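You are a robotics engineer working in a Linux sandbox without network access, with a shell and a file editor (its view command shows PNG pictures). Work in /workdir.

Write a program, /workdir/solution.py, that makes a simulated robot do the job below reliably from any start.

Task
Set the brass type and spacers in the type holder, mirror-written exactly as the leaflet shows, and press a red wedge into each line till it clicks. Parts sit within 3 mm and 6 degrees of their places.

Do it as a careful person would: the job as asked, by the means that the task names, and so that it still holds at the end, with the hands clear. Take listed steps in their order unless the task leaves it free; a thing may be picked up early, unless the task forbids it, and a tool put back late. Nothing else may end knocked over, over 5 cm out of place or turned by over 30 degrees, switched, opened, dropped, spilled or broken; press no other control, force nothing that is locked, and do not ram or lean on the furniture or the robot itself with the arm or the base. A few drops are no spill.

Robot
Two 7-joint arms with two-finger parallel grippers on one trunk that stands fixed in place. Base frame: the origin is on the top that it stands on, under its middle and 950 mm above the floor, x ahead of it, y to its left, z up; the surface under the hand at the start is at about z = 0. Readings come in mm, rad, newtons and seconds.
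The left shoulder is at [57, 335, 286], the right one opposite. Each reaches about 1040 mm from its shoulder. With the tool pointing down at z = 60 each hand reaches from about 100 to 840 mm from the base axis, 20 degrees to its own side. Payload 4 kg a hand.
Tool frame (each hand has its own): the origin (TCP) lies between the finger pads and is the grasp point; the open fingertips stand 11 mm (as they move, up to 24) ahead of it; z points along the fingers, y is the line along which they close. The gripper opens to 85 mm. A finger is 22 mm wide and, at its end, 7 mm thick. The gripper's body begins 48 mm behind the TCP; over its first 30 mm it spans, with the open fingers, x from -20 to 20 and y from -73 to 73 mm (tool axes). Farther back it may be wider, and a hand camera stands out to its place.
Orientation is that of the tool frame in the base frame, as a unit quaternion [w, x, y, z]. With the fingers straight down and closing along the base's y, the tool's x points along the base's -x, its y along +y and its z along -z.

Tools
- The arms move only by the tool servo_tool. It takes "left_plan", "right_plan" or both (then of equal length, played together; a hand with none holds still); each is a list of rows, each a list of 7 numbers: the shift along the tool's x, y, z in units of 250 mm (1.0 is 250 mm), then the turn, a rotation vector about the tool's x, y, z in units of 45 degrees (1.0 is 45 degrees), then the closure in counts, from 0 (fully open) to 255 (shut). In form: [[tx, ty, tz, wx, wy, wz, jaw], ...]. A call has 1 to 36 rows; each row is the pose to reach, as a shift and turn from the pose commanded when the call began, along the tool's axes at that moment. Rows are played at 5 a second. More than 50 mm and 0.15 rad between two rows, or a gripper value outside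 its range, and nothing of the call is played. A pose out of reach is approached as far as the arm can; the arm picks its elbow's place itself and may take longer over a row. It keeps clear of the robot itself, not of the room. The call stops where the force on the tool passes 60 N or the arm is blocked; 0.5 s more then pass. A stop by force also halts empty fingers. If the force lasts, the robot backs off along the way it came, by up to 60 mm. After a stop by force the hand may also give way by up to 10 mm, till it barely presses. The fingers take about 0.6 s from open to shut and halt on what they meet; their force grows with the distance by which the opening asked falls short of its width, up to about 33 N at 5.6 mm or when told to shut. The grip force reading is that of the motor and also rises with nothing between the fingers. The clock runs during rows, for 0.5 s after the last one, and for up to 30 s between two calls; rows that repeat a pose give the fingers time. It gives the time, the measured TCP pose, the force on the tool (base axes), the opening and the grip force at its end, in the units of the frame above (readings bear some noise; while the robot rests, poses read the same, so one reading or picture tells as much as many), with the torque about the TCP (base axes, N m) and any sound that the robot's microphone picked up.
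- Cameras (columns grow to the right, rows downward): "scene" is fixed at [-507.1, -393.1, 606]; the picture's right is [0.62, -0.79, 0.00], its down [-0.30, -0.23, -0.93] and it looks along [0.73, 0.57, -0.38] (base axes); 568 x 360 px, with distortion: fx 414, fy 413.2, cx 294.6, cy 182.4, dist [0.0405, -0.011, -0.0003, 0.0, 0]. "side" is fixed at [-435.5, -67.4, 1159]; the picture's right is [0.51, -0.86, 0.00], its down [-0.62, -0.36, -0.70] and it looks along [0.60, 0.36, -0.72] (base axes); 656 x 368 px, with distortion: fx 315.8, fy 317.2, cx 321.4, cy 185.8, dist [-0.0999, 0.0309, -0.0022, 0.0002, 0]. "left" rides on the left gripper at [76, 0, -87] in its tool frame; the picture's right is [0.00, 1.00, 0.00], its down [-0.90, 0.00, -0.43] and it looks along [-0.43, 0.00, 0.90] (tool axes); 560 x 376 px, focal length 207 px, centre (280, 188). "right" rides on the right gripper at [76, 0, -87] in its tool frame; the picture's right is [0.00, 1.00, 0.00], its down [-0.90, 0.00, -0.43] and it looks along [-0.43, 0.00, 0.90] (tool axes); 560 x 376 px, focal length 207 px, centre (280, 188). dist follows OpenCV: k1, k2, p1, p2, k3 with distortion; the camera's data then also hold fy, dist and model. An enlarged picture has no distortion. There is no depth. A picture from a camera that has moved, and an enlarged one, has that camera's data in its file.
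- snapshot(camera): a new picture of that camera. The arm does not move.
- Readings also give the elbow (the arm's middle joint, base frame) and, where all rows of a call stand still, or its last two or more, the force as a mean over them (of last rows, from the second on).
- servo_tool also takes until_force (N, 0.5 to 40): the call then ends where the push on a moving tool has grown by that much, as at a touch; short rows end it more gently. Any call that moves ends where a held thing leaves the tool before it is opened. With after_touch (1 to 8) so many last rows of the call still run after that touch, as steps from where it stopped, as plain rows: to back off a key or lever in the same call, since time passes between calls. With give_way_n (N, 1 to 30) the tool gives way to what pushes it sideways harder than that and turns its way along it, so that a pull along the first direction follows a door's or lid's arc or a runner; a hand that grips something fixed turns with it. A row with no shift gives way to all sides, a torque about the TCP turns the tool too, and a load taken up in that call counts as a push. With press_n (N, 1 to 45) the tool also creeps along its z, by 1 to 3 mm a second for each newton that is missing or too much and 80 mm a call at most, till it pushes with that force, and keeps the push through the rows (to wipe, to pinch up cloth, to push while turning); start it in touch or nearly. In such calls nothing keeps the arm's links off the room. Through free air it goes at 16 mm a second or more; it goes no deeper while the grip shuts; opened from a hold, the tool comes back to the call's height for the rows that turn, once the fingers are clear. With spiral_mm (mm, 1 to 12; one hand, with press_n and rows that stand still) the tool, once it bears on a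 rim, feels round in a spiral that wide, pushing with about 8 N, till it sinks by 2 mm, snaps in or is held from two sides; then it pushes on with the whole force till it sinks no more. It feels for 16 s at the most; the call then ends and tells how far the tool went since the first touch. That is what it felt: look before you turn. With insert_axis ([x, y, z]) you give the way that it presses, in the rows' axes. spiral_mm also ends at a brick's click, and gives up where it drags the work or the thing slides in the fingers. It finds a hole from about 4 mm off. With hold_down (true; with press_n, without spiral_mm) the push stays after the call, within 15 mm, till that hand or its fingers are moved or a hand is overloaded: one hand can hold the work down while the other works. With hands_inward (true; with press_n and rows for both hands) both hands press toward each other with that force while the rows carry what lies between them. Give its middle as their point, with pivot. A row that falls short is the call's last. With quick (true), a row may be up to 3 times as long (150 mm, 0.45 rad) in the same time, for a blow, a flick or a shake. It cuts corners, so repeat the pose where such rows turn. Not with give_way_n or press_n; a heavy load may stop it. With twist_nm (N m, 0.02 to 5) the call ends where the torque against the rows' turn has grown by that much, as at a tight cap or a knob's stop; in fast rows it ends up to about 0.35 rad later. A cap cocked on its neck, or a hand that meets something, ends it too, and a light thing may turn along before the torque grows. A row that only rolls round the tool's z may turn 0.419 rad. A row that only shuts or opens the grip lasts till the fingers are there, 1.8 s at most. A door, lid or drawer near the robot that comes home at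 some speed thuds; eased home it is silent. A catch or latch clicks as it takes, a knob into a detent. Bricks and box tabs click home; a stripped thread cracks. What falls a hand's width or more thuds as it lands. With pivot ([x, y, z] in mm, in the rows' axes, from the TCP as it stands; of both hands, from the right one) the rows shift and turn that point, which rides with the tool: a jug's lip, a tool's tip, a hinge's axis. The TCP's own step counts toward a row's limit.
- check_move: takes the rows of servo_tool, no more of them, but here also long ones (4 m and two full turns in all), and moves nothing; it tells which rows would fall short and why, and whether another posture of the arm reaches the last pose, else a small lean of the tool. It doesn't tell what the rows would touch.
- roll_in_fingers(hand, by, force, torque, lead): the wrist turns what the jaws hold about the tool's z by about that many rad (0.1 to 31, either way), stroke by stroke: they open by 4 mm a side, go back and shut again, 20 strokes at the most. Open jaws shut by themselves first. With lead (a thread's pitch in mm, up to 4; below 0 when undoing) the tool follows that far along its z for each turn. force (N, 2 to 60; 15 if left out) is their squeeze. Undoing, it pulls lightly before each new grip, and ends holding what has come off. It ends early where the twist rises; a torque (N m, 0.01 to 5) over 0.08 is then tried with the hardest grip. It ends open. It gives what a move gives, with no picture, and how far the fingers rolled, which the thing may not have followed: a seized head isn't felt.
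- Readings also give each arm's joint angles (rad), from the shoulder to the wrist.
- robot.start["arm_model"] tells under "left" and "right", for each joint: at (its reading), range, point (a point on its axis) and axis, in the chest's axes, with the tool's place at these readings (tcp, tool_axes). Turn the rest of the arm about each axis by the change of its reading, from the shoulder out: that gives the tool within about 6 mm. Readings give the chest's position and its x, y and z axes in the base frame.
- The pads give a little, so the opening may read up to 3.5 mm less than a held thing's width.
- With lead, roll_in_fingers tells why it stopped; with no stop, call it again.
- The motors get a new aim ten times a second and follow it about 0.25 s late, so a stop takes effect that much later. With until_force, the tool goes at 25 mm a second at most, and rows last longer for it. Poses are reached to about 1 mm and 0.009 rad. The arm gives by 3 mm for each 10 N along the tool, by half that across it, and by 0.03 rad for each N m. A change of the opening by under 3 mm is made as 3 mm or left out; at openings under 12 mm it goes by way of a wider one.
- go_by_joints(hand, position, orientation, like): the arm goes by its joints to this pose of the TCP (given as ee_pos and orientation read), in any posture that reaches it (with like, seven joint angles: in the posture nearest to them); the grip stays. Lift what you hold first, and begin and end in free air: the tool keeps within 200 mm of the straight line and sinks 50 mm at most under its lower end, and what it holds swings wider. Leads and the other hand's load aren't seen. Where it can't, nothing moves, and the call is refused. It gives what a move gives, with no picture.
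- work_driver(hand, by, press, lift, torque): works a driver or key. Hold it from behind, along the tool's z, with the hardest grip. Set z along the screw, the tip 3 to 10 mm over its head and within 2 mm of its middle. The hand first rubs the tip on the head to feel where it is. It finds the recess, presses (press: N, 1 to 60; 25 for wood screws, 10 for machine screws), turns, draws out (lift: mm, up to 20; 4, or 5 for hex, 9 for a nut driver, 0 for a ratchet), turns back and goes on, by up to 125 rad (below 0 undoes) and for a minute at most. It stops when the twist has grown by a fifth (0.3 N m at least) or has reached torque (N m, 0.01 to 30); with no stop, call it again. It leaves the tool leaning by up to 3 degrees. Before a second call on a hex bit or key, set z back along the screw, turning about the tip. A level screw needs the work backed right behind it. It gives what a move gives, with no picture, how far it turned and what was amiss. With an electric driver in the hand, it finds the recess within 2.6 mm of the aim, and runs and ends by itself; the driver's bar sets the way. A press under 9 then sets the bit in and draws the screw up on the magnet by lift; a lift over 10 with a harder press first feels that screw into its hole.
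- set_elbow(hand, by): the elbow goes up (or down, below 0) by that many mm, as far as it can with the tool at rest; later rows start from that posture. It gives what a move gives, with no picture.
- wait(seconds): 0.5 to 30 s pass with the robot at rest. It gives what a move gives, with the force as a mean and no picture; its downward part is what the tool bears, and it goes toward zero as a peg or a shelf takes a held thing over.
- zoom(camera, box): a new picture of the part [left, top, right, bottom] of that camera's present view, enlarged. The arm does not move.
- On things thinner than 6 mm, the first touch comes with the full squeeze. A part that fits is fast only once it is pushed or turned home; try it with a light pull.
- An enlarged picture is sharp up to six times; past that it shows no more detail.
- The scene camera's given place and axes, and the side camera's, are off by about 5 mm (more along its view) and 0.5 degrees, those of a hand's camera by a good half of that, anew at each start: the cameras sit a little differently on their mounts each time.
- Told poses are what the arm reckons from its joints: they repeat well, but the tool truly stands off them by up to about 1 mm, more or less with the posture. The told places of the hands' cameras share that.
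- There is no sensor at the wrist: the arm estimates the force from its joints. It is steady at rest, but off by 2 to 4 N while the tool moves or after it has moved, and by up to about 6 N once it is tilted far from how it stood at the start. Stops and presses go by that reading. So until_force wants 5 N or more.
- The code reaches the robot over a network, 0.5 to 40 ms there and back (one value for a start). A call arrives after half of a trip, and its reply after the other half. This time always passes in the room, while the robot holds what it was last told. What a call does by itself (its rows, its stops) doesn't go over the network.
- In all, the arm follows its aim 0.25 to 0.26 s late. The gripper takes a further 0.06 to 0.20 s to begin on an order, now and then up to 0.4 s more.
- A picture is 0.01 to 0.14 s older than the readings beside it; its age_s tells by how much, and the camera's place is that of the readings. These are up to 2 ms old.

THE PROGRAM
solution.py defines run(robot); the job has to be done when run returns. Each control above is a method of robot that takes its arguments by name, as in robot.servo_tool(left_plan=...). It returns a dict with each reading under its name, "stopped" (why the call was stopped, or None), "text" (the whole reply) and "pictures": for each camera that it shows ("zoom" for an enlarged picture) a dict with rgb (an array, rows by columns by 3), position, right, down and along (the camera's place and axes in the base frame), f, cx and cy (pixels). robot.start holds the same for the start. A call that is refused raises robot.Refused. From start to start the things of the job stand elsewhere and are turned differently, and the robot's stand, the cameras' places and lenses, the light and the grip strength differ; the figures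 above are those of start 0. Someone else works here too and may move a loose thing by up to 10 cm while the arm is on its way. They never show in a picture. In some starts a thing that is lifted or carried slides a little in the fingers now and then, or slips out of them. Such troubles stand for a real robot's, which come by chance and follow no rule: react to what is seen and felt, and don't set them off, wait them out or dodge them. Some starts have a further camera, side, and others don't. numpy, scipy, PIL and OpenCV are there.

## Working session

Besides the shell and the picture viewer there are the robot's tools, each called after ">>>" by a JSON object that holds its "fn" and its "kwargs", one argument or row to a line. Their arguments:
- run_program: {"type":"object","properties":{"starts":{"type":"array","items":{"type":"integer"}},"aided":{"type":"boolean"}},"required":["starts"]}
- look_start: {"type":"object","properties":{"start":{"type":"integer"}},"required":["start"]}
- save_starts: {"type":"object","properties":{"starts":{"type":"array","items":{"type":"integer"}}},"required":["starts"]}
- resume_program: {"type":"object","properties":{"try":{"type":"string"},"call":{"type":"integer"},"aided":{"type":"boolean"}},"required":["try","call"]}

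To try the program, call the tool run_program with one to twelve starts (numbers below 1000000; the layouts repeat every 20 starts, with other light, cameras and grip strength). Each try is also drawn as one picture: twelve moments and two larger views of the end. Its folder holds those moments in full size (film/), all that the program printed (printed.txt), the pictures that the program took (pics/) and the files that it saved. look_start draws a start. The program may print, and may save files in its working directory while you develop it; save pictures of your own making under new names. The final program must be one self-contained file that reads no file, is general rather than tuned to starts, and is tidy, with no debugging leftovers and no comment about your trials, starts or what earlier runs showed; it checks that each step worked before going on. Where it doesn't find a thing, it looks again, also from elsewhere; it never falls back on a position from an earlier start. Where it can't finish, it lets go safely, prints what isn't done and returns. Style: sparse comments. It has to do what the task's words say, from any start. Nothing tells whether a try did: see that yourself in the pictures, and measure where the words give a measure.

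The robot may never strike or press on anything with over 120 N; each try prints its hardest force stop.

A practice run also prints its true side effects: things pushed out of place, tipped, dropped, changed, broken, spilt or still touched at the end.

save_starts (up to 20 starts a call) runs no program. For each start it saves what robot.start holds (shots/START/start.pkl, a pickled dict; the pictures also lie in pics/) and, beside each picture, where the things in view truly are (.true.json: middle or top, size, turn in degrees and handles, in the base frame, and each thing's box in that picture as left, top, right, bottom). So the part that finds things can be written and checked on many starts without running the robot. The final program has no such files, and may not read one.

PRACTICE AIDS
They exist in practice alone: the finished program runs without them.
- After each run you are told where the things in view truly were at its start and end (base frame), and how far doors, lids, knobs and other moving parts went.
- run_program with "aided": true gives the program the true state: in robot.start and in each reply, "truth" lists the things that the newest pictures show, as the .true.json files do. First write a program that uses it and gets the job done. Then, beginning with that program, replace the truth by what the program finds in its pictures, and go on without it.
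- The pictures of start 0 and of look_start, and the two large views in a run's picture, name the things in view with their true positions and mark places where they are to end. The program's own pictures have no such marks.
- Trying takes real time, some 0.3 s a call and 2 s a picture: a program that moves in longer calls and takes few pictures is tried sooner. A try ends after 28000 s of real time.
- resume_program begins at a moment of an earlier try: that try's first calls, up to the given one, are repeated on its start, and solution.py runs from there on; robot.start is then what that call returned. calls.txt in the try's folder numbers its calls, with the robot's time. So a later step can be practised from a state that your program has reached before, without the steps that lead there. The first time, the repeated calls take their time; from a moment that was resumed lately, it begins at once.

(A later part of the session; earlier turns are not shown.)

```bash
cd /workdir && cat > ch1.py <<'E'
from sub import sub
sub('p3', '''CAMERA = Pose([76, 0, -87 - TIP]''', '''# Corners of what stands out from the hand: the cameras, the block opposite them, the finger links and the wrist.
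BULK = np.array([(x, side * y, -z) for side in (-1, 1) for x, y, depths in (
    (94, 22, (105, 130)), (74, 47, (160, 182)), (-58, 20, (102, 136)), (20, 70, (72, 100)), (-20, 70, (72, 100)),
    *((x, y, range(110, 390, 30)) for x, y in ((-39, 16), (-16, 39), (16, 39), (39, 16)))) for z in depths])
CAMERA = Pose([76, 0, -87 - TIP]''')
sub('p4', '''    def among_tall_things(self, hand):
        """By how much the wrist or the camera leaves the open space over the holder and the tray."""
''', '''    def trespass(self, hand, margin=12.0):
        """How far the hand reaches into the room of the jars behind the holder (x) and of the leaflet beside it (y)."""
        x, y, z = (hand(BULK) - [*self.anchor, 0] + [margin, margin, -margin]).T
        by_jars, by_leaflet = z < 300, (z < 265) & (x > 0.59 * z - 65)
        return np.array([(x[by_jars] - 230).max(initial=0), (y[by_leaflet] - 110).max(initial=0), 0])

    def among_tall_things(self, hand, margin=0.0):
        """By how much the wrist or the camera leaves the open space over the holder and the tray."""
''')
sub('p4', 'return max(0.0, np.minimum(beyond, 330 - z).max())', 'return max(*self.trespass(hand, margin), np.minimum(beyond, 330 - z).max())')
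sub('p4', '''        return strain + 3 * max(0, 3 - room) + max(0, floor + 4 - lowest) + 12 * self.among_tall_things(hand) + repeats + brushes''',
'''        cramp = 3 * max(0, 3 - room) + max(0, floor + 4 - lowest) + 12 * self.among_tall_things(hand, 8)
        return strain + cramp + repeats + brushes''')
sub('p4', '(self.among_tall_things(slot * grip.hand) > 0, max(15, abs(grip.tilt)))', '(self.among_tall_things(slot * grip.hand) // 6, max(15, abs(grip.tilt)))')
sub('p5', '''    def safe_height(self, goal, gap):''', '''    def way(self, goal, height):
        """A level way to above the goal, bent where the turning hand would sweep into the tall things."""
        corners = self.arm.route(goal, height)
        if not self.scene.holder:
            return corners
        poses = self.arm.path(corners, 25, corners[0])
        bends = np.array([self.scene.trespass(pose) for pose in poses])
        bends = np.maximum(0, bends - np.minimum(bends[0], bends[-1]))
        return [corners[0], *map(Pose.moved, poses, -bends), corners[-1]] if bends.max() > 2 else corners

    def safe_height(self, goal, gap):''')
sub('p5', 'ways = arm.route(goal, height)', 'ways = self.way(goal, height)')
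sub('p5', 'first, *between, last = arm.route(goal, height)', 'first, *between, last = self.way(goal, height)')
sub('p5', '''        p, anchor = np.array(p, float), self.scene.anchor
        if p[2] < 320:
''', '''        p, anchor, low = np.array(p, float), self.scene.anchor, p[2] < 320
        if low:
''')
sub('p5', '''            if self.arm.reaches(pose, 8):
                break
''', '''            if low:
                pose = pose.moved(-self.scene.trespass(pose))
            if self.arm.reaches(pose, 8):
                break
''')
sub('p5', '''        for lean in (0, 3, 6, 9, 12):
            away_from_shoulder = about(np.cross(EZ, top - arm.shoulder), lean)
            hand = Pose(top, away_from_shoulder @ self.scene.holder.pose.R) * Pose(-6 * EX, FLIP)
            if arm.reaches(hand, 3):
                break
''', '''        # The hand leans away from the shoulder to reach the wedge, and toward the plain end to spare the leaflet.
        hands = [Pose(top, about(np.cross(EZ, top - arm.shoulder), lean) @ self.scene.holder.pose.R)
                 * Pose((5 + tilt / 4) * EX, FLIP @ about(EY, tilt)) * Pose(-11 * EX)
                 for tilt in (0, -8, -15) for lean in (0, 3, 6, 9, 12)]
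        hand = min(hands, key=lambda hand: (not arm.reaches(hand, 3), self.scene.among_tall_things(hand) // 6))
''')
sub('p5', '''                self.go(press_n=force, rest=5)''', '''                self.go(press_n=force, insert_axis=(-hand.R[2]).tolist(), rest=5)''')
E
python ch1.py; R="runs/021_start60 runs/021_start61 runs/017_start62 runs/021_start63 runs/022_start64 runs/021_start65 runs/021_start66 runs/021_start67 runs/025_start68 runs/022_start69"; R2="runs/025_start70 runs/025_start71 runs/025_start72 runs/025_start73 runs/022_start74 runs/014_start55 runs/014_start56 runs/017_start77 runs/025_start58 runs/017_start59"; echo $R > R1; echo $R2 > R2; (python kin.py $R > a.txt 2>&1 &) ; time python kin.py $R2 > b.txt 2>&1; sleep 20; cat a.txt b.txt
```

```text
021_start60 picks 29 t 696 slow 63 >0: 18 unreach 0 [] wedge [(0, 81), (-35, 94), (-8, 97), (-28, 51), (-35, 94), (0, 111)] 
     6 2 pick wide [-16, -359, 15] 90 7
     5 0 press_wedge wedge [31, 74, 61] 84 8
     5 0 insert wedge [31, 74, 61] 84 8
021_start61 picks 25 t 523 slow 45 >0: 9 unreach 0 [] wedge [(-15, 57), (-15, 31), (-35, 94), (-8, 97)] 
     2 0 press_wedge wedge [25, 83, 65] 90 15
     0 0 insert wedge [25, 81, 65] 90 15
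     -2 0 insert O [25, 65, 30] 90 8
017_start62 picks 23 t 462 slow 52 >0: 6 unreach 0 [] wedge [(-35, 69), (-15, 87), (-28, 52), (-35, 94), (0, 111)] 
     8 0 insert O [19, 59, 32] 94 0
     -0 2 pick wedge [30, -279, 11] 115 28
     -1 0 press_wedge wedge [17, 79, 39] 94 15
021_start63 picks 25 t 540 slow 50 >0: 7 unreach 0 [] wedge [(0, 81), (-35, 94), (-15, 87), (-40, 40), (0, 111)] 
     8 0 insert O [27, 61, 38] 88 0
     3 0 scanwedge [26, 56, 82] 88 0
     -1 0 press_wedge wedge [27, 80, 63] 88 14
022_start64 picks 23 t 476 slow 43 >0: 7 unreach 0 [] wedge [(-15, 57), (-35, 40), (0, 111)] 
     3 0 scanwide [19, 81, 84] 95 18
     3 0 press_wedge wedge [19, 81, 65] 95 18
     1 0 insert wedge [18, 81, 35] 94 15
021_start65 picks 23 t 467 slow 41 >0: 7 unreach 0 [] wedge [(-15, 57), (-28, 52), (-35, 94), (0, 111)] 
     23 2 pick O [54, -381, 22] 200 7
     1 0 press_wedge wedge [16, 81, 39] 92 15
     -1 0 insert wedge [16, 79, 35] 92 15
021_start66 picks 22 t 421 slow 33 >0: 5 unreach 0 [] wedge [(-35, 32), (-15, 87), (0, 37), (-35, 94), (0, 111)] 
     4 0 insert O [27, 59, 29] 85 0
     -0 0 scanwedge [26, 54, 82] 85 0
021_start67 picks 21 t 400 slow 38 >0: 12 unreach 0 [] wedge [(-15, 57), (-28, 50), (-35, 94), (0, 111)] 
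     14 2 pick wide [5, -362, 15] 85 7
     4 0 press_wedge wedge [23, 85, 55] 89 15
     2 0 insert wedge [23, 83, 35] 89 15
025_start68 picks 25 t 554 slow 62 >0: 10 unreach 0 [] wedge [(-15, 57), (0, 154), (-35, 94), (0, 111)] 
     5 0 press_wedge wedge [23, 82, 65] 88 14
     5 0 scanwide [23, 82, 83] 88 14
     0 0 insert wedge [23, 81, 61] 88 14
022_start69 picks 24 t 518 slow 45 >0: 11 unreach 0 [] wedge [(-15, 57), (15, 31), (-35, 94), (0, 111)] 
     10 2 pick O [33, -359, 38] 160 7
     3 0 press_wedge wedge [21, 83, 39] 93 15
     1 0 insert wedge [21, 81, 35] 93 15
025_start70 picks 25 t 535 slow 43 >0: 9 unreach 0 [] wedge [(-35, 40), (-15, 87), (0, 190), (-35, 94), (0, 111)] 
     4 0 press_wedge wedge [25, 85, 63] 89 15
     3 0 insert wedge [25, 83, 62] 89 15
     -1 0 insert O [25, 66, 30] 89 8
025_start71 picks 22 t 414 slow 46 >0: 12 unreach 0 [] wedge [(-35, 32), (-15, 87), (0, 154), (-35, 94), (0, 111)] 
     5 0 insert O [25, 60, 29] 85 0
     4 0 press_wedge wedge [27, 78, 62] 85 11
     4 0 scanwide [27, 78, 83] 85 11
025_start72 picks 23 t 438 slow 40 >0: 9 unreach 0 [] wedge [(-15, 57), (0, 87), (-35, 94), (0, 111)] 
     5 0 scanwide [24, 74, 83] 90 11
     5 0 press_wedge wedge [24, 74, 65] 90 11
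     4 0 insert O [24, 56, 38] 89 0
025_start73 picks 25 t 546 slow 35 >0: 4 unreach 0 [] wedge [(0, 66), (-35, 94), (-15, 87), (0, 68), (-35, 59), (-8, 97)] 
     1 0 press_wedge wedge [23, 82, 63] 90 15
     -0 0 insert wedge [23, 81, 32] 90 15
     -0 2 pick O [-53, -361, 22] 156 8
022_start74 picks 23 t 452 slow 50 >0: 6 unreach 0 [] wedge [(-15, 57), (-15, 78), (-35, 94), (-22, 78)] 
     7 0 insert O [24, 59, 29] 89 0
     -1 0 scanwedge [24, 55, 82] 89 0
     -2 0 press_wedge wedge [24, 79, 65] 89 14
014_start55 picks 27 t 587 slow 65 >0: 11 unreach 0 [] wedge [(0, 87), (-35, 94), (-15, 87), (0, 110), (-35, 94), (0, 111)] 
     9 0 insert O [25, 61, 29] 90 0
     0 0 scanwedge [25, 57, 82] 90 0
     0 0 press_wedge wedge [25, 81, 63] 90 15
014_start56 picks 23 t 451 slow 56 >0: 11 unreach 0 [] wedge [(-15, 57), (0, 135), (-35, 94), (0, 111)] 
     9 0 insert O [23, 61, 29] 89 0
     4 0 press_wedge wedge [23, 79, 55] 90 16
     4 0 scanwide [23, 79, 84] 90 16
017_start77 picks 23 t 455 slow 34 >0: 4 unreach 0 [] wedge [(-28, 50), (-35, 94), (-15, 87), (-40, 33), (0, 111)] 
     1 0 press_wedge wedge [26, 83, 63] 85 14
     -0 0 insert wedge [26, 82, 68] 85 14
025_start58 picks 25 t 546 slow 45 >0: 10 unreach 0 [] wedge [(0, 190), (-35, 94), (-15, 87), (-28, 50), (-35, 94), (0, 111)] 
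     14 2 pick wide [-2, -361, 15] 89 8
     14 2 pick thin [-48, -358, 15] 116 8
     4 0 press_wedge wedge [16, 83, 39] 96 15
017_start59 picks 23 t 447 slow 33 >0: 10 unreach 0 [] wedge [(0, 190), (-35, 94), (-15, 87), (0, 54), (-35, 94), (0, 111)] 
     2 0 press_wedge wedge [24, 82, 62] 90 17
     2 0 scanwide [24, 82, 84] 90 17
     1 0 insert wedge [24, 82, 58] 89 14
real	3m24.186s
user	3m22.011s
sys	0m0.046s
```

```bash
cd /workdir && cat > t39.py <<'E'
from t36 import *
# views of the dispenser rectified on the upright plane y = anchor - 465
tiles=[]
for n in range(20):
    s=pickle.load(open(f'shots/{n}/start.pkl','rb')); a=np.array(holder(n)['centre'])
    xs,zs=np.meshgrid(np.arange(-40,280,1.),np.arange(160,-20,-1.))
    P=np.dstack([xs+a[0],0*xs+a[1]-470,zs])
    for k in('scene','side'):
        p=s['pictures'][k]; w=P[90,160]-p['position']; w/=np.linalg.norm(w); uv=proj(p,P).astype(np.float32); h,wd=p['rgb'].shape[:2]
        if abs(w[1])>0.55 and 0<uv[90,160,0]<wd and 0<uv[90,160,1]<h:
            I=cv2.remap(np.ascontiguousarray(p['rgb'][...,::-1]),uv[...,0],uv[...,1],cv2.INTER_CUBIC); I=np.uint8(255*(I/255.)**0.6)
            for z in (0,50,100): cv2.line(I,(0,160-z),(319,160-z),(0,255,0),1)
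            for x in (0,100,200): cv2.line(I,(x+40,0),(x+40,179),(0,255,0),1)
            cv2.putText(I,f'{n} {k} {w[2]:.2f}',(5,18),0,0.6,(0,255,255),2); tiles.append((abs(w[2]),I))
tiles=[t[1] for t in sorted(tiles,key=lambda t:t[0])[:12]]
while len(tiles)%4: tiles.append(0*tiles[0])
cv2.imwrite('o.png',np.vstack([np.hstack(tiles[i:i+4]) for i in range(0,len(tiles),4)]))
E
python t39.py
```

```text
(no output)
```

View /workdir/o.png

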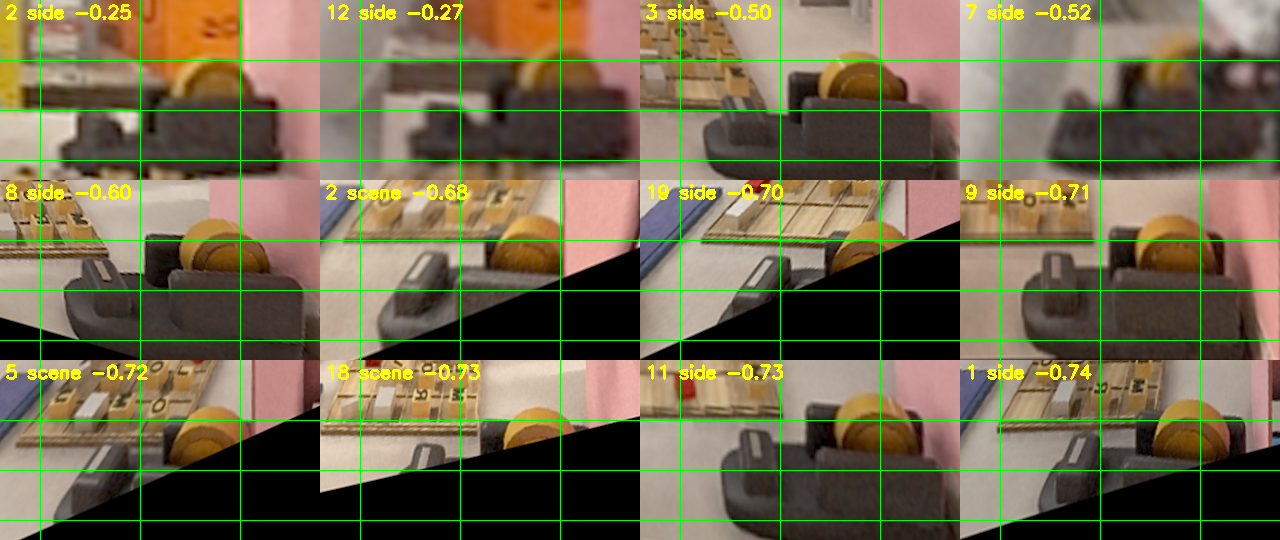

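```bash
cd /workdir && cat > ch2.py <<'E'
from sub import sub
sub('p4', '''        ranks = {grip: (self.among_tall_things(slot * grip.hand) // 6, max(15, abs(grip.tilt)))
                 for grip in setting_grips(shape) if self.arm.reaches(slot * grip.hand, 3)}
        return [grip for grip, rank in ranks.items() if rank == min(ranks.values())]
''', '''        grips = [grip for grip in setting_grips(shape) if self.arm.reaches(slot * grip.hand, 3)]
        cramps = {grip.tilt: self.among_tall_things(slot * grip.hand, 3) for grip in grips}
        ranks = {tilt: (cramp // 12, max(15, abs(tilt)), cramp) for tilt, cramp in cramps.items()}
        return [grip for grip in grips if ranks[grip.tilt] == min(ranks.values())]
''')
E
python ch2.py; cat dev/e10.py dev/e8.py | cut -c1-260; cut -c1-200 dev/e10s.py | head -4; cat > t40.py <<'E'
from lib import *
from t36 import holder
for n in range(20):
    h=holder(n); arm=Arm.__new__(Arm); arm.sign=1; arm.shoulder=np.array([57.,335,286]); S=Scene(arm); S.anchor=np.array(h['centre'][:2])
    S.holder=Piece(Holder(),Pose([*S.anchor,0],about(EZ,h['yaw']))); out=[]
    for line,names in enumerate(LINES):
        for k,m in enumerate(names):
            u=S.usable(SHAPES[m],line); sl=S.slot(SHAPES[m],line)
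            if k>=len(names)-3 or 0 not in {g.tilt for g in u}: out.append('%s%s:%.0f'%(m[:2],','.join(map(str,sorted({g.tilt for g in u}))),max(S.among_tall_things(sl*g.hand) for g in u)))
            S.holder.shape.add(SHAPES[m],line,S.holder.shape.slot(SHAPES[m],line).p[0])
        out.append('|')
    print(n,*out)
E
python t40.py
```

```text
_insert = Job.insert
_done = set()
def _ins(self, line):
    shape = self.held.shape
    if shape.name in ('I', 'thin') and shape.name not in _done:
        _done.add(shape.name); arm = self.arm; H = self.scene.holder.pose
        slot = self.forme.slot(shape, line).moved([-24.5, 0, 0])
        self.line_up(slot, [0, 0, 28])
        self.go(self.scene.holder.pose * slot.moved([0, 0, 1]) * self.held.pose.inv(), until_force=7, step=5)
        self.release(); self.go(gap=0)
        at = lambda x, z: hand_at(H(slot.p * [1, 1, 0] + [x, 0, z]), bearing(-H.R[:, 0]))
        self.go(at(-19, 55)); self.go(at(-19, 32)); self.go(at(3, 32), step=8); self.go(at(3, 70))
        log('TOPPLED', shape.name)
        self.last_seen = self.to_search = H(slot.p)
        raise Mishap
    return _insert(self, line)
Job.insert = _ins
def run(robot):
    try:
        job = Job(Spy(robot)); load_state(job, _pickle.load(open('/workdir/runs/021_start67/state_N_0134.pkl', 'rb')) if False else STATE)
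        job.set_lines(); print(job.faults()); job.withdraw()
    except Exception: log(_tb.format_exc()); print('CRASH')


def run(robot):
    robot = Spy(robot)
    for k in range(1):
        r = robot.zoom(camera='left', box=[200, 170, 360, 290])
        cv2.imwrite('z%d.png' % k, r['pictures']['zoom']['rgb'][..., ::-1])
    r = robot.snapshot(camera='left'); cv2.imwrite('s.png', r['pictures']['left']['rgb'][..., ::-1])
    for k in range(4):
        r = robot.servo_tool(left_plan=[[0, 0, 1.5 / 250, 0, 0, 0, 255 * (1 - 23.45 / 85.2)]] * 3)
        print(r['left_ee_pos'], r['left_ft_force'], r['left_ft_torque'], r['left_grip_width'])
    r = robot.zoom(camera='left', box=[200, 170, 360, 290])
    cv2.imwrite('z1.png', r['pictures']['zoom']['rgb'][..., ::-1])
_insert = Job.insert
_done = set()
def _ins(self, line):
    shape = self.held.shape
0 M-15,-8,0:0 O-15,-8:0 we-15:0 | 2-15,-8,0:0 wi-15,-8,0:0 we-15,-8,0:0 |
1 M-15,-8,0:0 O-15,-8:0 we-15:0 | 2-15,-8,0:0 wi-15,-8:0 we-15,-8:0 |
2 M-15,-8,0:0 O-15,-8:0 we-15:3 | 2-15,-8,0,10:0 wi-15,-8,0,10:0 we-15,-8,0:0 |
3 M-15,-8,0:0 O-15,-8:0 we-15:0 | 2-15,-8,0,10:0 wi-15,-8,0,10:0 we-15,-8,0:0 |
4 M-15,-8,0:0 O-15,-8:0 we-15:3 | 2-15,-8,0,10:0 wi-15,-8,0,10:0 we-15,-8,0:0 |
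5 M-15,-8,0:0 O-15,-8:0 we-15:2 | 2-15,-8,0,10:0 wi-15,-8,0,10:0 we-15,-8,0:0 |
6 M-15,-8,0:0 O-15,-8:0 we-15:0 | 2-15,-8,0:0 wi-15,-8,0:0 we-15,-8,0:0 |
7 M-15,-8,0:0 O-15,-8:0 we-15:0 | 2-15,-8,0,10:0 wi-15,-8,0,10:0 we-15,-8,0:0 |
8 M-15,-8,0:0 O-15,-8:0 we-15:0 | 2-15,-8,0,10:0 wi-15,-8,0,10:0 we-15,-8,0:0 |
9 M-15,-8,0:0 O-15,-8:0 we-15:3 | 2-15,-8,0,10:0 wi-15,-8,0,10:0 we-15,-8,0:0 |
10 M-15,-8,0:0 O-15,-8:0 we-15:0 | 2-15,-8,0,10:0 wi-15,-8,0,10:0 we-15,-8,0:0 |
11 M-15,-8,0:0 O-15,-8:0 we-15:0 | 2-15,-8,0:0 wi-15,-8,0:0 we-15,-8,0:0 |
12 M-15,-8,0:0 O-15,-8:0 we-15:0 | 2-15,-8,0,10:0 wi-15,-8,0,10:0 we-15,-8,0:0 |
13 M-15,-8,0:0 O-15,-8:0 we-15:1 | 2-15,-8,0:0 wi-15,-8:0 we-15,-8:0 |
14 M-15,-8,0:0 O-15,-8:0 we-15:0 | O-15,-8:0 th-15,-8:0 2-15,-8:0 wi-15:0 we-22:0 |
15 M-15,-8,0:0 O-15,-8:0 we-15:0 | 2-15,-8,0,10:0 wi-15,-8,0,10:0 we-15,-8,0:0 |
16 M-15,-8,0:0 O-15,-8:0 we-15:0 | 2-15,-8,0,10:0 wi-15,-8,0,10:0 we-15,-8,0:0 |
17 M-15,-8,0:0 O-15,-8:0 we-15:0 | 2-15,-8,0:0 wi-15,-8,0:0 we-15,-8,0:0 |
18 M-15,-8,0:0 O-15,-8:0 we-15:4 | 2-15,-8,0,10:0 wi-15,-8,0,10:0 we-15,-8,0:0 |
19 M-15,-8,0:0 O-15,-8:0 we-15:0 | 2-15,-8,0,10:0 wi-15,-8,0,10:0 we-15,-8,0:0 |
```

```bash
cd /workdir && cat > mkres.py <<'E'
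import sys,pickle,base64,zlib,subprocess
d=pickle.load(open(sys.argv[1],'rb')); n=int(sys.argv[2])
open('dev/res.py','w').write(f'''
import base64 as _b, zlib as _z
STATE = _pickle.loads(_z.decompress(_b.b64decode({base64.b64encode(zlib.compress(pickle.dumps(d)))!r})))
class _Stop(Exception): pass
_save = save_state
def save_state(job, tag):
    _save(job, tag)
    if len(job.forme.pieces) >= {n}: raise _Stop
def run(robot):
    try:
        job = Job(Spy(robot)); load_state(job, STATE)
        try: job.set_lines()
        except _Stop: pass
        print(job.faults()); job.withdraw()
    except Exception: log(_tb.format_exc()); print('CRASH')
''')
subprocess.run(['./mk.sh','dbg','res',*sys.argv[3:]]); print('call',d['call'])
E
ls runs/017_start62 | grep state | tr '\n' ' '; python mkres.py $(ls runs/017_start62/state_M_* | head -1) 10
```

```text
state_2_0742.pkl state_A_0139.pkl state_B_0125.pkl state_I_0169.pkl state_M_0197.pkl state_M_0673.pkl state_N_0155.pkl state_O_0211.pkl state_O_0313.pkl state_O_0687.pkl state_R_0093.pkl state_S_0183.pkl state_T_0299.pkl state_U_0078.pkl state_start_0064.pkl state_thin_0701.pkl state_wedge_0261.pkl state_wedge_0805.pkl state_wide_0284.pkl state_wide_0756.pkl 1923 solution.py
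call 197
```

>>> {"fn": "resume_program", "kwargs": {
  "try": "017_start62",
  "call": 197
}}

```text
start 62: the program ran to its end; ended at 389 s after 74 calls; force stops 0; side effects: none; picture: runs/028_start62/film.png
truly, at the start (base frame, mm): type holder middle [368.0, 294.0, 13.0], turned -86.0 degrees; brass letter u middle [352.0, 55.0, 21.0], turned -90.0 degrees; brass letter r middle [398.0, -65.0, 21.0], turned -90.0 degrees; brass letter b middle [446.0, 95.0, 21.0], turned -90.0 degrees; brass letter a middle [446.0, 135.0, 21.0], turned -90.0 degrees; brass letter n middle [399.0, 95.0, 21.0], turned -90.0 degrees; brass letter i middle [310.0, -17.0, 21.0], turned -4.0 degrees; brass letter s middle [402.0, 59.0, 21.0], turned 64.0 degrees; brass letter m middle [445.0, -65.0, 21.0], turned -90.0 degrees; brass letter o middle [410.0, 134.0, 21.0], turned 12.0 degrees; wide spacer middle [351.0, -65.0, 19.0], turned -90.0 degrees; brass letter t middle [307.0, 176.0, 12.0], turned -92.0 degrees; brass letter o middle [313.0, -66.0, 21.0], turned -122.0 degrees; brass letter m middle [259.0, 161.0, 10.0], turned -45.0 degrees; brass letter o middle [398.0, -25.0, 21.0], turned -90.0 degrees; thin spacer middle [351.0, -25.0, 19.0], turned -90.0 degrees
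truly, at the end (base frame, mm): type holder middle [368.0, 294.0, 13.0], turned -86.0 degrees; brass letter u middle [397.0, 223.0, 28.0], turned -86.0 degrees; brass letter r middle [396.0, 240.0, 28.0], turned -86.0 degrees; brass letter b middle [395.0, 257.0, 28.0], turned -86.0 degrees; brass letter a middle [393.0, 274.0, 28.0], turned -86.0 degrees; brass letter n middle [392.0, 291.0, 28.0], turned -86.0 degrees; brass letter i middle [391.0, 303.0, 28.0], turned -86.0 degrees; brass letter s middle [390.0, 315.0, 28.0], turned -86.0 degrees; brass letter m middle [389.0, 333.0, 28.0], turned -86.0 degrees; brass letter o middle [388.0, 352.0, 28.0], turned -86.0 degrees; wide spacer middle [351.0, -65.0, 19.0], turned -90.0 degrees; brass letter t middle [307.0, 176.0, 12.0], turned -92.0 degrees; brass letter o middle [313.0, -66.0, 21.0], turned -122.0 degrees; brass letter m middle [259.0, 161.0, 10.0], turned -45.0 degrees; brass letter o middle [398.0, -25.0, 21.0], turned -90.0 degrees; thin spacer middle [351.0, -25.0, 19.0], turned -90.0 degrees
[]
```

```bash
cd /workdir && cut -c1-220 runs/028_start62/log.txt | tail -50; tail -14 runs/028_start62/moves.txt | cut -c1-330; cat > moved2.py <<'E'
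import cv2,sys,glob,numpy as np
T=[]
for d in sys.argv[1:]:
    f=sorted(glob.glob(d+'/film/*.png')); a,b=(cv2.imread(f[i],0) for i in(0,-1))
    I=np.dstack([a,a,b]); I=cv2.resize(I,(900,int(900*I.shape[0]/I.shape[1])),interpolation=cv2.INTER_CUBIC)
    I=np.pad(I,((0,max(0,570-I.shape[0])),(0,0),(0,0)))[:570]
    cv2.putText(I,d[5:],(5,20),0,0.6,(0,255,255),2); T.append(I)
while len(T)%2: T.append(0*T[0])
cv2.imwrite('o.png',np.vstack([np.hstack(T[i:i+2]) for i in range(0,len(T),2)]))
E
python moved2.py runs/017_start62 runs/028_start62
```

```text
[198 965] ===== O
[198 965] plan O 4.33 ('[-4.34  0.    2.78] [179.6   0.  -12.6]', 138, 29.0, np.True_) None
[200 976] hover O sc 163 m 0.75 at [409.  134.2  20.1] up [0. 0. 1.] lean 0 low 9.3 yaw 12 shift [ 0.6 -0.7 -0. ] -0.16
[203 984] closed 20.70 21.00 0.00 [-0.4  -0.43  1.02] [ 1.   0.  -0.1]
[206 1004] hold 0.82 0.82 [ 0.59 -0.1  -0.5 ] [-0.  1. -0.] across 0.78 gap 20.70
[206 1004] channel 0.78 0.78 [ 0.22 -0.03  0.  ] [-0.   0.  -0.1]
[208 1011] lowered [-0.3  -0.01 -1.07] [-0.3 -0.4 -0.1]
[209 1016] slid 0.00 [-0.57 -0.41 -1.45] [-0.5  1.7  0.7]
[212 1022] channel 0.75 0.74 [-0.23 -0.09  0.  ] [-0.  0. -0.]
[212 1022] SET O 0.80 [-1.09  0.39 -0.  ] [ 0.   0.  -0.1]
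[212 1022] ===== O
[212 1022] ===== wedge
[221 1054]   examined wedge sc 57 m 0.67 at [257.1  65.5   7.4] up [-1. -0.  0.] lean 0 low 0.9 yaw -25 True
[221 1055] plan wedge 54.55 ('[ 3.86  0.   -0.04] [  -0. -125.   -0.]', 69, 26.0, np.True_) [491.   313.    10.65] [ -0.  -0. -90.]
[223 1097] hover wedge sc 51 m 0.65 at [256.3  65.7   6.5] up [ 1.  0. -0.] lean 0 low 0.0 yaw 155 shift [-0.82  0.22  0.  ] -0.03
[226 1105] closed 20.70 21.00 0.00 [-0.38 -0.52  0.69] [ 0.5 -0.8  0.6]
[230 1138] hold 0.91 0.91 [-0.06  0.09  0.02] [-0.  -0.6 -0. ] across 0.11 gap 20.70
[232 1145] put [ 0.21 -0.44  0.28] [-2.2 -0.3  2.7]
[234 1149] ===== wedge
[246 1204]   examined wedge sc 60 m 0.77 at [490.5 312.7  10.3] up [-0. -0.  1.] lean 0 low -0.4 yaw -90 True
[246 1204] plan wedge 6.97 ('[-8.19  0.    4.  ] [178.5   0.  -23.5]', 87, 29.0, np.True_) None
[248 1217] hover wedge sc 74 m 0.81 at [490.5 312.9  10.7] up [ 0. -0.  1.] lean 0 low 0.0 yaw -90 shift [0.02 0.22 0.  ] 0.07
[251 1229] closed 20.70 21.00 0.00 [-0.28  0.69  0.82] [-1.5 -0.3  0.3]
[254 1249] hold 0.88 0.88 [ 0.23 -0.17 -0.24] [ 0.  -0.6  0. ] across 0.37 gap 20.70
[254 1249] channel 0.71 0.72 [0.21 0.12 0.01] [-0.  0. -0.]
[256 1258] lowered [-0.76 -0.18 -1.15] [-0.2  0.5  0.9]
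[259 1266] channel 0.67 0.67 [-0.26  0.24  0.  ] [-0.  0.  0.]
[259 1266] SET wedge 0.88 [-0.76  0.19  1.31] [-0.  -0.   0.5]
[259 1266] ===== wedge
[261 1278] touch [ 0.49  0.17 -0.28] [-1.4 -0.4  0.9]
[262 1288] TEXT ['heard: snap']
[262 1288] press 18 [ 0.85  0.28 -1.78] [-4.  -0.4 18.8] True
[268 1310] channel 0.78 0.72 [ 0.22 -0.32  0.02] [-0.  0.  0.]
[268 1310]   still U 0.73 [ 0.05 -0.25 -0.  ] [ 0.   0.  -0.4]
[268 1310]   still R 0.65 [ 0.04 -0.37 -0.01] [-0.  -0.   0.2]
[268 1310]   still B 0.65 [-0.    0.17 -0.01] [-0.  -0.   0.7]
[268 1310]   still A 0.60 [-0.14 -0.31 -0.01] [-0.  -0.   0.1]
[268 1310]   still N 0.65 [-0.07  0.18 -0.  ] [-0.  -0.   0.1]
[268 1310]   still I 0.62 [ 0.06 -0.38 -0.  ] [ 0.   0.  -0.8]
[268 1310]   still S 0.61 [-0.05 -0.36 -0.01] [-0.  -0.   0.7]
[268 1310]   still M 0.62 [-0.13  0.22 -0.  ] [ 0.   0.  -0.4]
[268 1310]   still O 0.66 [0.   0.38 0.  ] [-0.  -0.   0.3]
[268 1310]   still wedge 0.71 [-0.37  0.09 -0.  ] [ 0.   0.  -0.3]
255 servo_tool 1 t 370.9 p [384.8, 371.1, 78.0] F [-0.9, -1.2, -0.1] w 20.7 j [0.038, 0.489, -0.112, 2.199, 0.593, 0.599, 0.838] el [256.9, 328.0, 657.8] 
256 servo_tool 5 t 372.5 p [384.9, 371.1, 54.8] F [-0.2, 0.5, 0.9] w 20.7 j [0.075, 0.55, -0.068, 2.22, 0.649, 0.524, 0.771] el [279.0, 319.1, 645.0] 
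257 servo_tool 1 t 373.4 p [384.9, 371.0, 54.8] F [0.0, -0.4, 0.7] w 27.6 j [0.075, 0.55, -0.068, 2.22, 0.649, 0.522, 0.77] el [279.0, 319.1, 645.0] 
258 servo_tool 2 t 374.3 p [384.7, 371.0, 85.0] F [-1.0, -1.0, -0.2] w 27.6 j [0.033, 0.471, -0.124, 2.196, 0.585, 0.62, 0.848] el [250.1, 329.1, 660.9] 
260 servo_tool 7 t 376.4 p [385.0, 372.7, 79.3] F [-0.7, -0.6, -0.4] w 0.0 j [0.017, 0.485, -0.124, 2.197, 0.583, 0.602, 0.86] el [255.0, 332.1, 658.1] 
261 servo_tool 1 t 377.9 p [385.4, 372.7, 64.5] F [-1.4, -0.4, 0.9] w 0.0 j [0.037, 0.524, -0.099, 2.208, 0.616, 0.555, 0.822] el [270.1, 327.9, 651.0] ["stopped in row 1 (left hand): the force on the tool changed by as much as was asked; the commanded pose now lies on the row's line, as far along as the tool got"]
262 servo_tool 6 t 379.6 p [385.7, 372.8, 63.0] F [-4.0, -0.4, 18.8] w 0.0 j [0.038, 0.527, -0.096, 2.21, 0.621, 0.548, 0.817] el [270.9, 326.9, 650.1] ['heard: snap']
263 servo_tool 2 t 380.6 p [384.1, 372.0, 78.7] F [-1.0, 0.0, 0.1] w 0.0 j [0.019, 0.485, -0.122, 2.199, 0.585, 0.599, 0.846] el [256.0, 332.0, 657.9] 
264 servo_tool 2 t 381.5 p [384.3, 372.4, 133.9] F [0.3, -1.1, 0.1] w 0.0 j [-0.044, 0.354, -0.195, 2.138, 0.475, 0.773, 0.984] el [203.8, 341.7, 680.9] 
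265 servo_tool 5 t 383.1 p [332.0, 319.0, 134.7] F [-0.4, -0.8, 0.4] w 84.7 j [-0.281, 0.232, -0.37, 2.29, 0.136, 0.642, 1.382] el [148.8, 362.0, 695.9] 
267 servo_tool 4 t 384.5 p [402.4, 318.3, 133.8] F [-0.2, 0.2, 0.2] w 84.7 j [-0.241, 0.365, -0.344, 2.087, 0.182, 0.719, 1.353] el [202.9, 371.0, 680.0] 
269 servo_tool 1 t 385.6 p [402.5, 318.4, 164.5] F [0.1, -0.9, 0.5] w 84.7 j [-0.265, 0.304, -0.365, 2.044, 0.145, 0.82, 1.389] el [178.0, 367.8, 688.0] 
270 servo_tool 3 t 386.8 p [402.2, 318.2, 274.2] F [-0.2, -0.8, 0.5] w 84.7 j [-0.309, 0.145, -0.386, 1.827, 0.056, 1.182, 1.478] el [112.9, 353.0, 703.1] 
271 servo_tool 6 t 388.5 p [406.4, 178.0, 273.7] F [-1.2, -1.0, -1.1] w 84.7 j [0.009, 0.244, -0.501, 1.723, 0.122, 1.208, 1.033] el [158.9, 335.0, 694.9] Traceback (most recent call last):
  File "/workdir/moved2.py", line 4, in <module>
    f=sorted(glob.glob(d+'/film/*.png')); a,b=(cv2.imread(f[i],0) for i in(0,-1))
                                          ^^^
  File "/workdir/moved2.py", line 4, in <genexpr>
    f=sorted(glob.glob(d+'/film/*.png')); a,b=(cv2.imread(f[i],0) for i in(0,-1))
                                                          ~^^^
IndexError: list index out of range
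```

View /workdir/o.png

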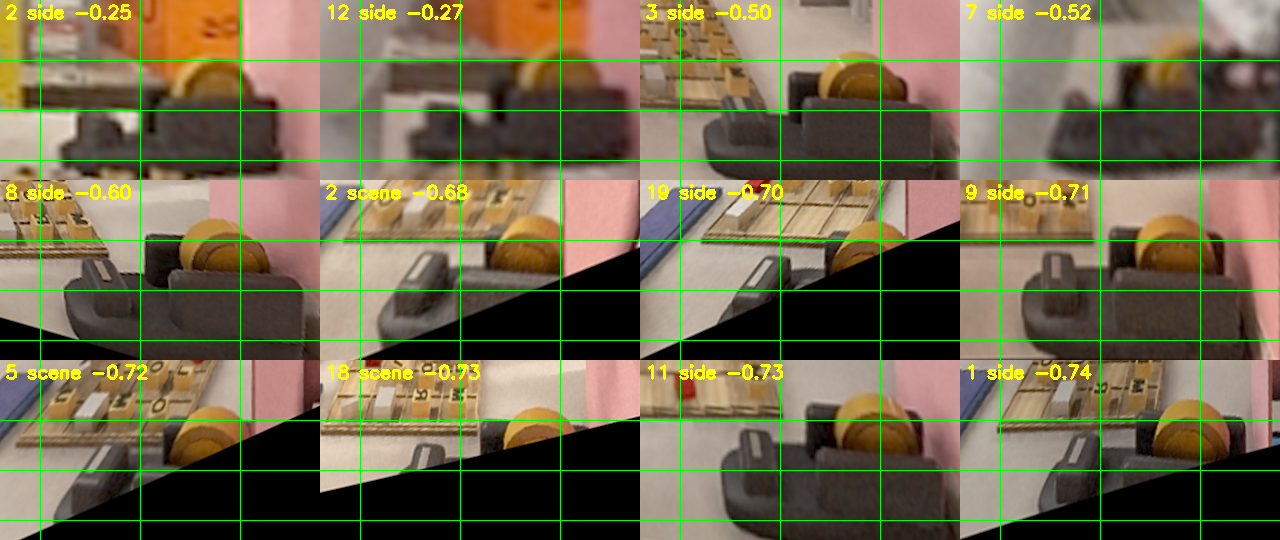

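```bash
cd /workdir && ls runs/028_start62/film; python moved2.py runs/026_start82 runs/028_start62; df -h . | tail -1
```

```text
00_0s.png
01_17s.png
02_36s.png
03_52s.png
04_74s.png
05_128s.png
06_152s.png
07_203s.png
08_239s.png
09_282s.png
10_343s.png
11_389s.png
/dev/vda        252G   15G   68G  18% /
```

View /workdir/o.png

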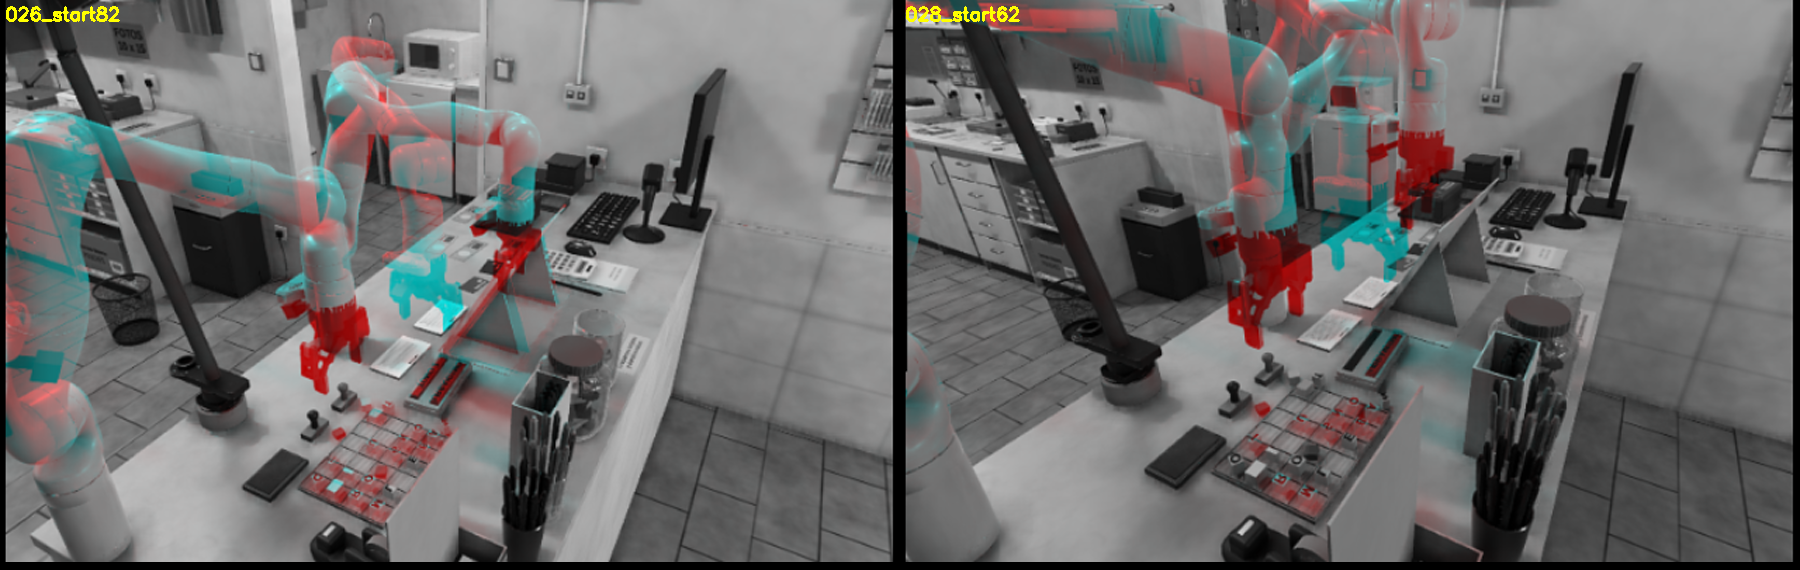

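```bash
cd /workdir && cat > kin2.py <<'E'
from kin import *
rng=np.random.default_rng(int(sys.argv[1])); tot=[]
for run in sys.argv[2:]:
  for rep in range(3):
    fs=sorted(glob.glob(f'{run}/state_*'),key=lambda s:s[-8:]); S=state(fs[rng.integers(0,min(19,len(fs)-1))]); F=S.holder.shape
    line=0 if len(F.lines[0])<10 else 1; name=LINES[line][len(F.lines[line])]; sh=SHAPES[name]
    S.loose=[p for p in S.loose if p.name!=name and p.score>25 and not S.on_holder(p)]
    while True:
        spot=S.anchor+[rng.uniform(-110,190),rng.uniform(-120,95)]
        if np.linalg.norm(np.vstack([S.solids(),S.clutter])[:,:2]-spot,axis=1).min()>22: break
    up=np.array([[1,0,0],[0,1,0],[0,0,-1],[0,0,1],[-1,0,0],[0,-1,0]][rng.integers(6)]); R=about(EZ,rng.uniform(0,360))@axes_for(up)[0].T
    p=Piece(sh,Pose([*spot,-(sh.corners@R.T)[:,2].min()],R)); p.score=50; S.loose.append(p)
    Rb=Robot(S.anchor); J=Job(Rb); S.arm=J.arm; J.scene=S; J.forme=F; J.picks=[]; n=len(F.pieces); err=''
    for mv in range(20):
        try: J.advance(name,line,mv)
        except (GiveUp,Mishap) as e: err=str(e); break
        if len(F.pieces)>n: break
    else: err='LOOP'
    w=max(w for w in Rb.worst if w[1]<2) ; tot.append((len(J.picks),max(0,w[0]),len(Rb.bad)>0))
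    if err or w[0]>6 or Rb.bad or len(J.picks)>4: print(run[-2:],name,np.int32(spot-S.anchor),up,[q[1:] for q in J.picks],'%.0f'%w[0],*w[1:],Rb.bad[:1],err,flush=True)
print('mean picks, trespass, unreachable',np.mean(tot,0))
E
(SRC=dev_026 python kin2.py 1 $(cat R1 R2) > a.txt 2>&1 &) ; time python kin2.py 1 $(cat R1 R2) > b.txt 2>&1; sleep 15; cat a.txt; echo; cat b.txt
```

```text
60 N [-101   42] [0 1 0] [(-35, 161), (0, 131)] 17 0 pick N [-98, 42, 41] 193 34 [] 
61 wedge [184  86] [1 0 0] [(0, 190), (-35, 94), (-8, 97)] 36 0 pick wedge [184, 87, 105] 80 0 [] 
61 I [180  -9] [0 0 1] [(0, 72)] 18 1 pick I [186, -3, 105] 41 0 [] 
61 O [ 165 -111] [0 0 1] [(0, 170)] 12 0 insert O [25, 64, 29] 90 0 [] 
62 2 [145   7] [ 0  0 -1] [(0, 168), (0, 226), (-35, 89), (0, 196), (-35, 98), (0, 113)] 5 0 side2 [115, 19, 105] 254 0 [] 
63 S [-85  63] [0 1 0] [(-15, 192), (-40, 82), (0, 135)] 10 1 scanS [124, -17, 104] 195 10 [] 
63 M [81 53] [ 0 -1  0] [(0, 203), (-35, 161), (0, 176)] 16 0 pick M [81, 53, 90] 166 0 [] 
64 N [-102   24] [1 0 0] [(-15, 171), (-35, 97), (0, 131)] 8 1 scanN [125, -9, 105] 195 8 [] 
64 A [-91  57] [-1  0  0] [(-15, 177), (-35, 115), (0, 164)] 8 1 scanA [125, -11, 105] 195 8 [] 
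65 B [-108  -63] [ 0  0 -1] [(-15, 174), (0, 178), (-35, 124), (0, 214), (-40, 114), (0, 153)] 5 0 sideB [115, 20, 105] 254 0 [] 
65 wedge [79 54] [0 0 1] [(0, 111)] 17 0 insert wedge [16, 78, 29] 92 0 [] 
66 wedge [141  36] [0 0 1] [(0, 111)] 21 0 press_wedge wedge [28, 75, 36] 85 0 [] 
67 I [122  50] [ 0  0 -1] [(0, 226), (0, 226), (-35, 52), (0, 104), (-35, 48), (0, 72)] 11 0 pick I [121, 50, 105] 183 0 [] 
68 wedge [-65  87] [0 1 0] [(-15, 143), (-35, 158), (0, 111)] 15 0 pick wedge [-68, 89, 14] 144 14 [] 
68 M [110 -79] [0 1 0] [(0, 203), (-35, 161), (0, 176)] -4 1 sideM [139, -132, 90] 141 0 [('scanM', [124, -29, 105], 270, 55)] 
69 B [172 -76] [ 0  0 -1] [(0, 226), (0, 178), (-35, 124), (0, 214), (-35, 120), (0, 153)] 14 1 put_down B [172, -76, 44] 85 0 [] 
69 O [ 161 -116] [-1  0  0] [(-35, 123), (0, 170)] 7 1 put_down O [142, -53, 54] 162 0 [] 
70 O [71 53] [ 0 -1  0] [(0, 217), (-35, 161), (0, 170)] 14 0 insert O [26, 66, 29] 90 0 [] 
70 O [71 65] [ 0  0 -1] [(0, 226), (0, 198), (-35, 121), (0, 198), (-35, 123), (0, 170)] 27 0 put_down O [71, 65, 45] 173 0 [] 
70 R [178  -3] [0 0 1] [(0, 158)] 22 1 pick R [179, -7, 105] 278 0 [] 
71 U [177  85] [1 0 0] [(0, 210), (-35, 113), (0, 149)] 45 0 put_down U [175, 82, 44] 24 0 [] 
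72 S [143  81] [-1  0  0] [(0, 200), (-35, 100), (0, 135)] 31 0 pick S [143, 82, 89] 98 0 [] 
73 A [155 -51] [0 1 0] [(0, 203), (-40, 157), (0, 164)] 7 1 put_down A [125, -30, 14] 284 50 [] 
73 wide [178  41] [-1  0  0] [(-35, 75), (0, 172)] 17 1 put_down wide [152, 24, 67] 161 0 [] 
74 wedge [152 -29] [1 0 0] [(0, 192), (-35, 94), (-22, 78)] 14 0 press_wedge wedge [-23, 79, 63] 111 0 [] 
74 wide [132  49] [ 0  0 -1] [(-15, 117)] 62 0 insert wide [92, 50, 78] 267 15 [] 
55 U [179  18] [-1  0  0] [(0, 210), (-35, 113), (0, 149)] 24 1 pick U [159, 19, 90] 160 0 [] 
55 R [-93 -37] [ 0  0 -1] [(-15, 178), (0, 185), (-35, 104), (0, 185), (-35, 104), (0, 158)] 5 0 sideR [115, 19, 105] 254 0 [] 
77 wedge [137  40] [0 1 0] [(0, 201), (-35, 158), (0, 111)] 26 0 press_wedge wedge [25, 80, 36] 85 0 [] 
77 M [123 -60] [0 1 0] [(0, 203), (-40, 157), (0, 176)] 7 1 put_down M [125, -30, 13] 284 50 [] 
58 R [133  78] [-1  0  0] [(0, 185), (-35, 104), (0, 158)] 39 0 pick R [133, 78, 89] 149 0 [] 
58 O [ 92 -76] [1 0 0] [(0, 198), (-35, 123), (0, 170)] 13 0 insert O [19, 64, 29] 96 0 [] 
59 wedge [179  28] [0 0 1] [(0, 111)] 25 0 insert wedge [34, 64, 65] 149 0 [] 
59 wide [173  54] [ 0  0 -1] [(0, 172)] 18 0 insert wide [127, 55, 65] 14 0 [] 
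59 O [ 74 -66] [0 1 0] [(0, 173), (-35, 161), (0, 170)] 12 0 insert O [24, 64, 55] 89 0 [] 
mean picks, trespass, unreachable [ 2.65 10.88  0.02]

61 wedge [184  86] [1 0 0] [(-28, 74), (-35, 94), (-8, 97)] 21 1 pick wedge [184, 85, 105] 80 27 [] 
62 2 [145   7] [ 0  0 -1] [(0, 168), (0, 226), (-35, 89), (0, 196), (-35, 98), (0, 113)] -13 1 scan2 [135, 11, 105] 127 0 [] 
65 B [-108  -63] [ 0  0 -1] [(-15, 174), (0, 178), (-35, 124), (0, 214), (-35, 120), (0, 153)] -13 1 scanB [135, 11, 105] 127 0 [] 
67 I [122  50] [ 0  0 -1] [(0, 106), (0, 226), (-35, 52), (0, 104), (-35, 48), (0, 72)] -11 1 scanI [124, 15, 105] 164 0 [] 
68 M [110 -79] [0 1 0] [(0, 203), (-35, 161), (0, 176)] -14 1 sideM [130, -132, 105] 141 0 [('scanM', [125, -29, 105], 270, 55)] 
69 B [172 -76] [ 0  0 -1] [(28, 153), (0, 226), (-35, 124), (0, 214), (-35, 95), (0, 153)] -11 1 put_down B [124, 15, 44] 164 0 [] 
70 O [71 65] [ 0  0 -1] [(-15, 56), (0, 198), (-35, 121), (0, 198), (-35, 123), (-15, 122)] -9 0 put_down O [72, 70, 55] 83 14 [] 
71 U [177  85] [1 0 0] [(0, 128), (-35, 113), (0, 149)] 24 0 put_down U [180, 74, 44] 106 0 [] 
55 R [-93 -37] [ 0  0 -1] [(-15, 178), (0, 185), (-35, 104), (0, 185), (-40, 97), (0, 158)] -13 1 scanR [135, 11, 105] 127 0 [] 
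59 wide [173  54] [ 0  0 -1] [(0, 172)] 17 0 insert wide [173, 54, 65] 352 0 [] 
59 O [ 74 -66] [0 1 0] [(0, 173), (-35, 161), (-8, 138)] -2 0 insert O [24, 66, 67] 89 7 [('scanO', [125, -29, 104], 270, 55)] 
mean picks, trespass, unreachable [2.78 1.13 0.03]
real	6m20.207s
user	6m15.562s
sys	0m0.069s
```

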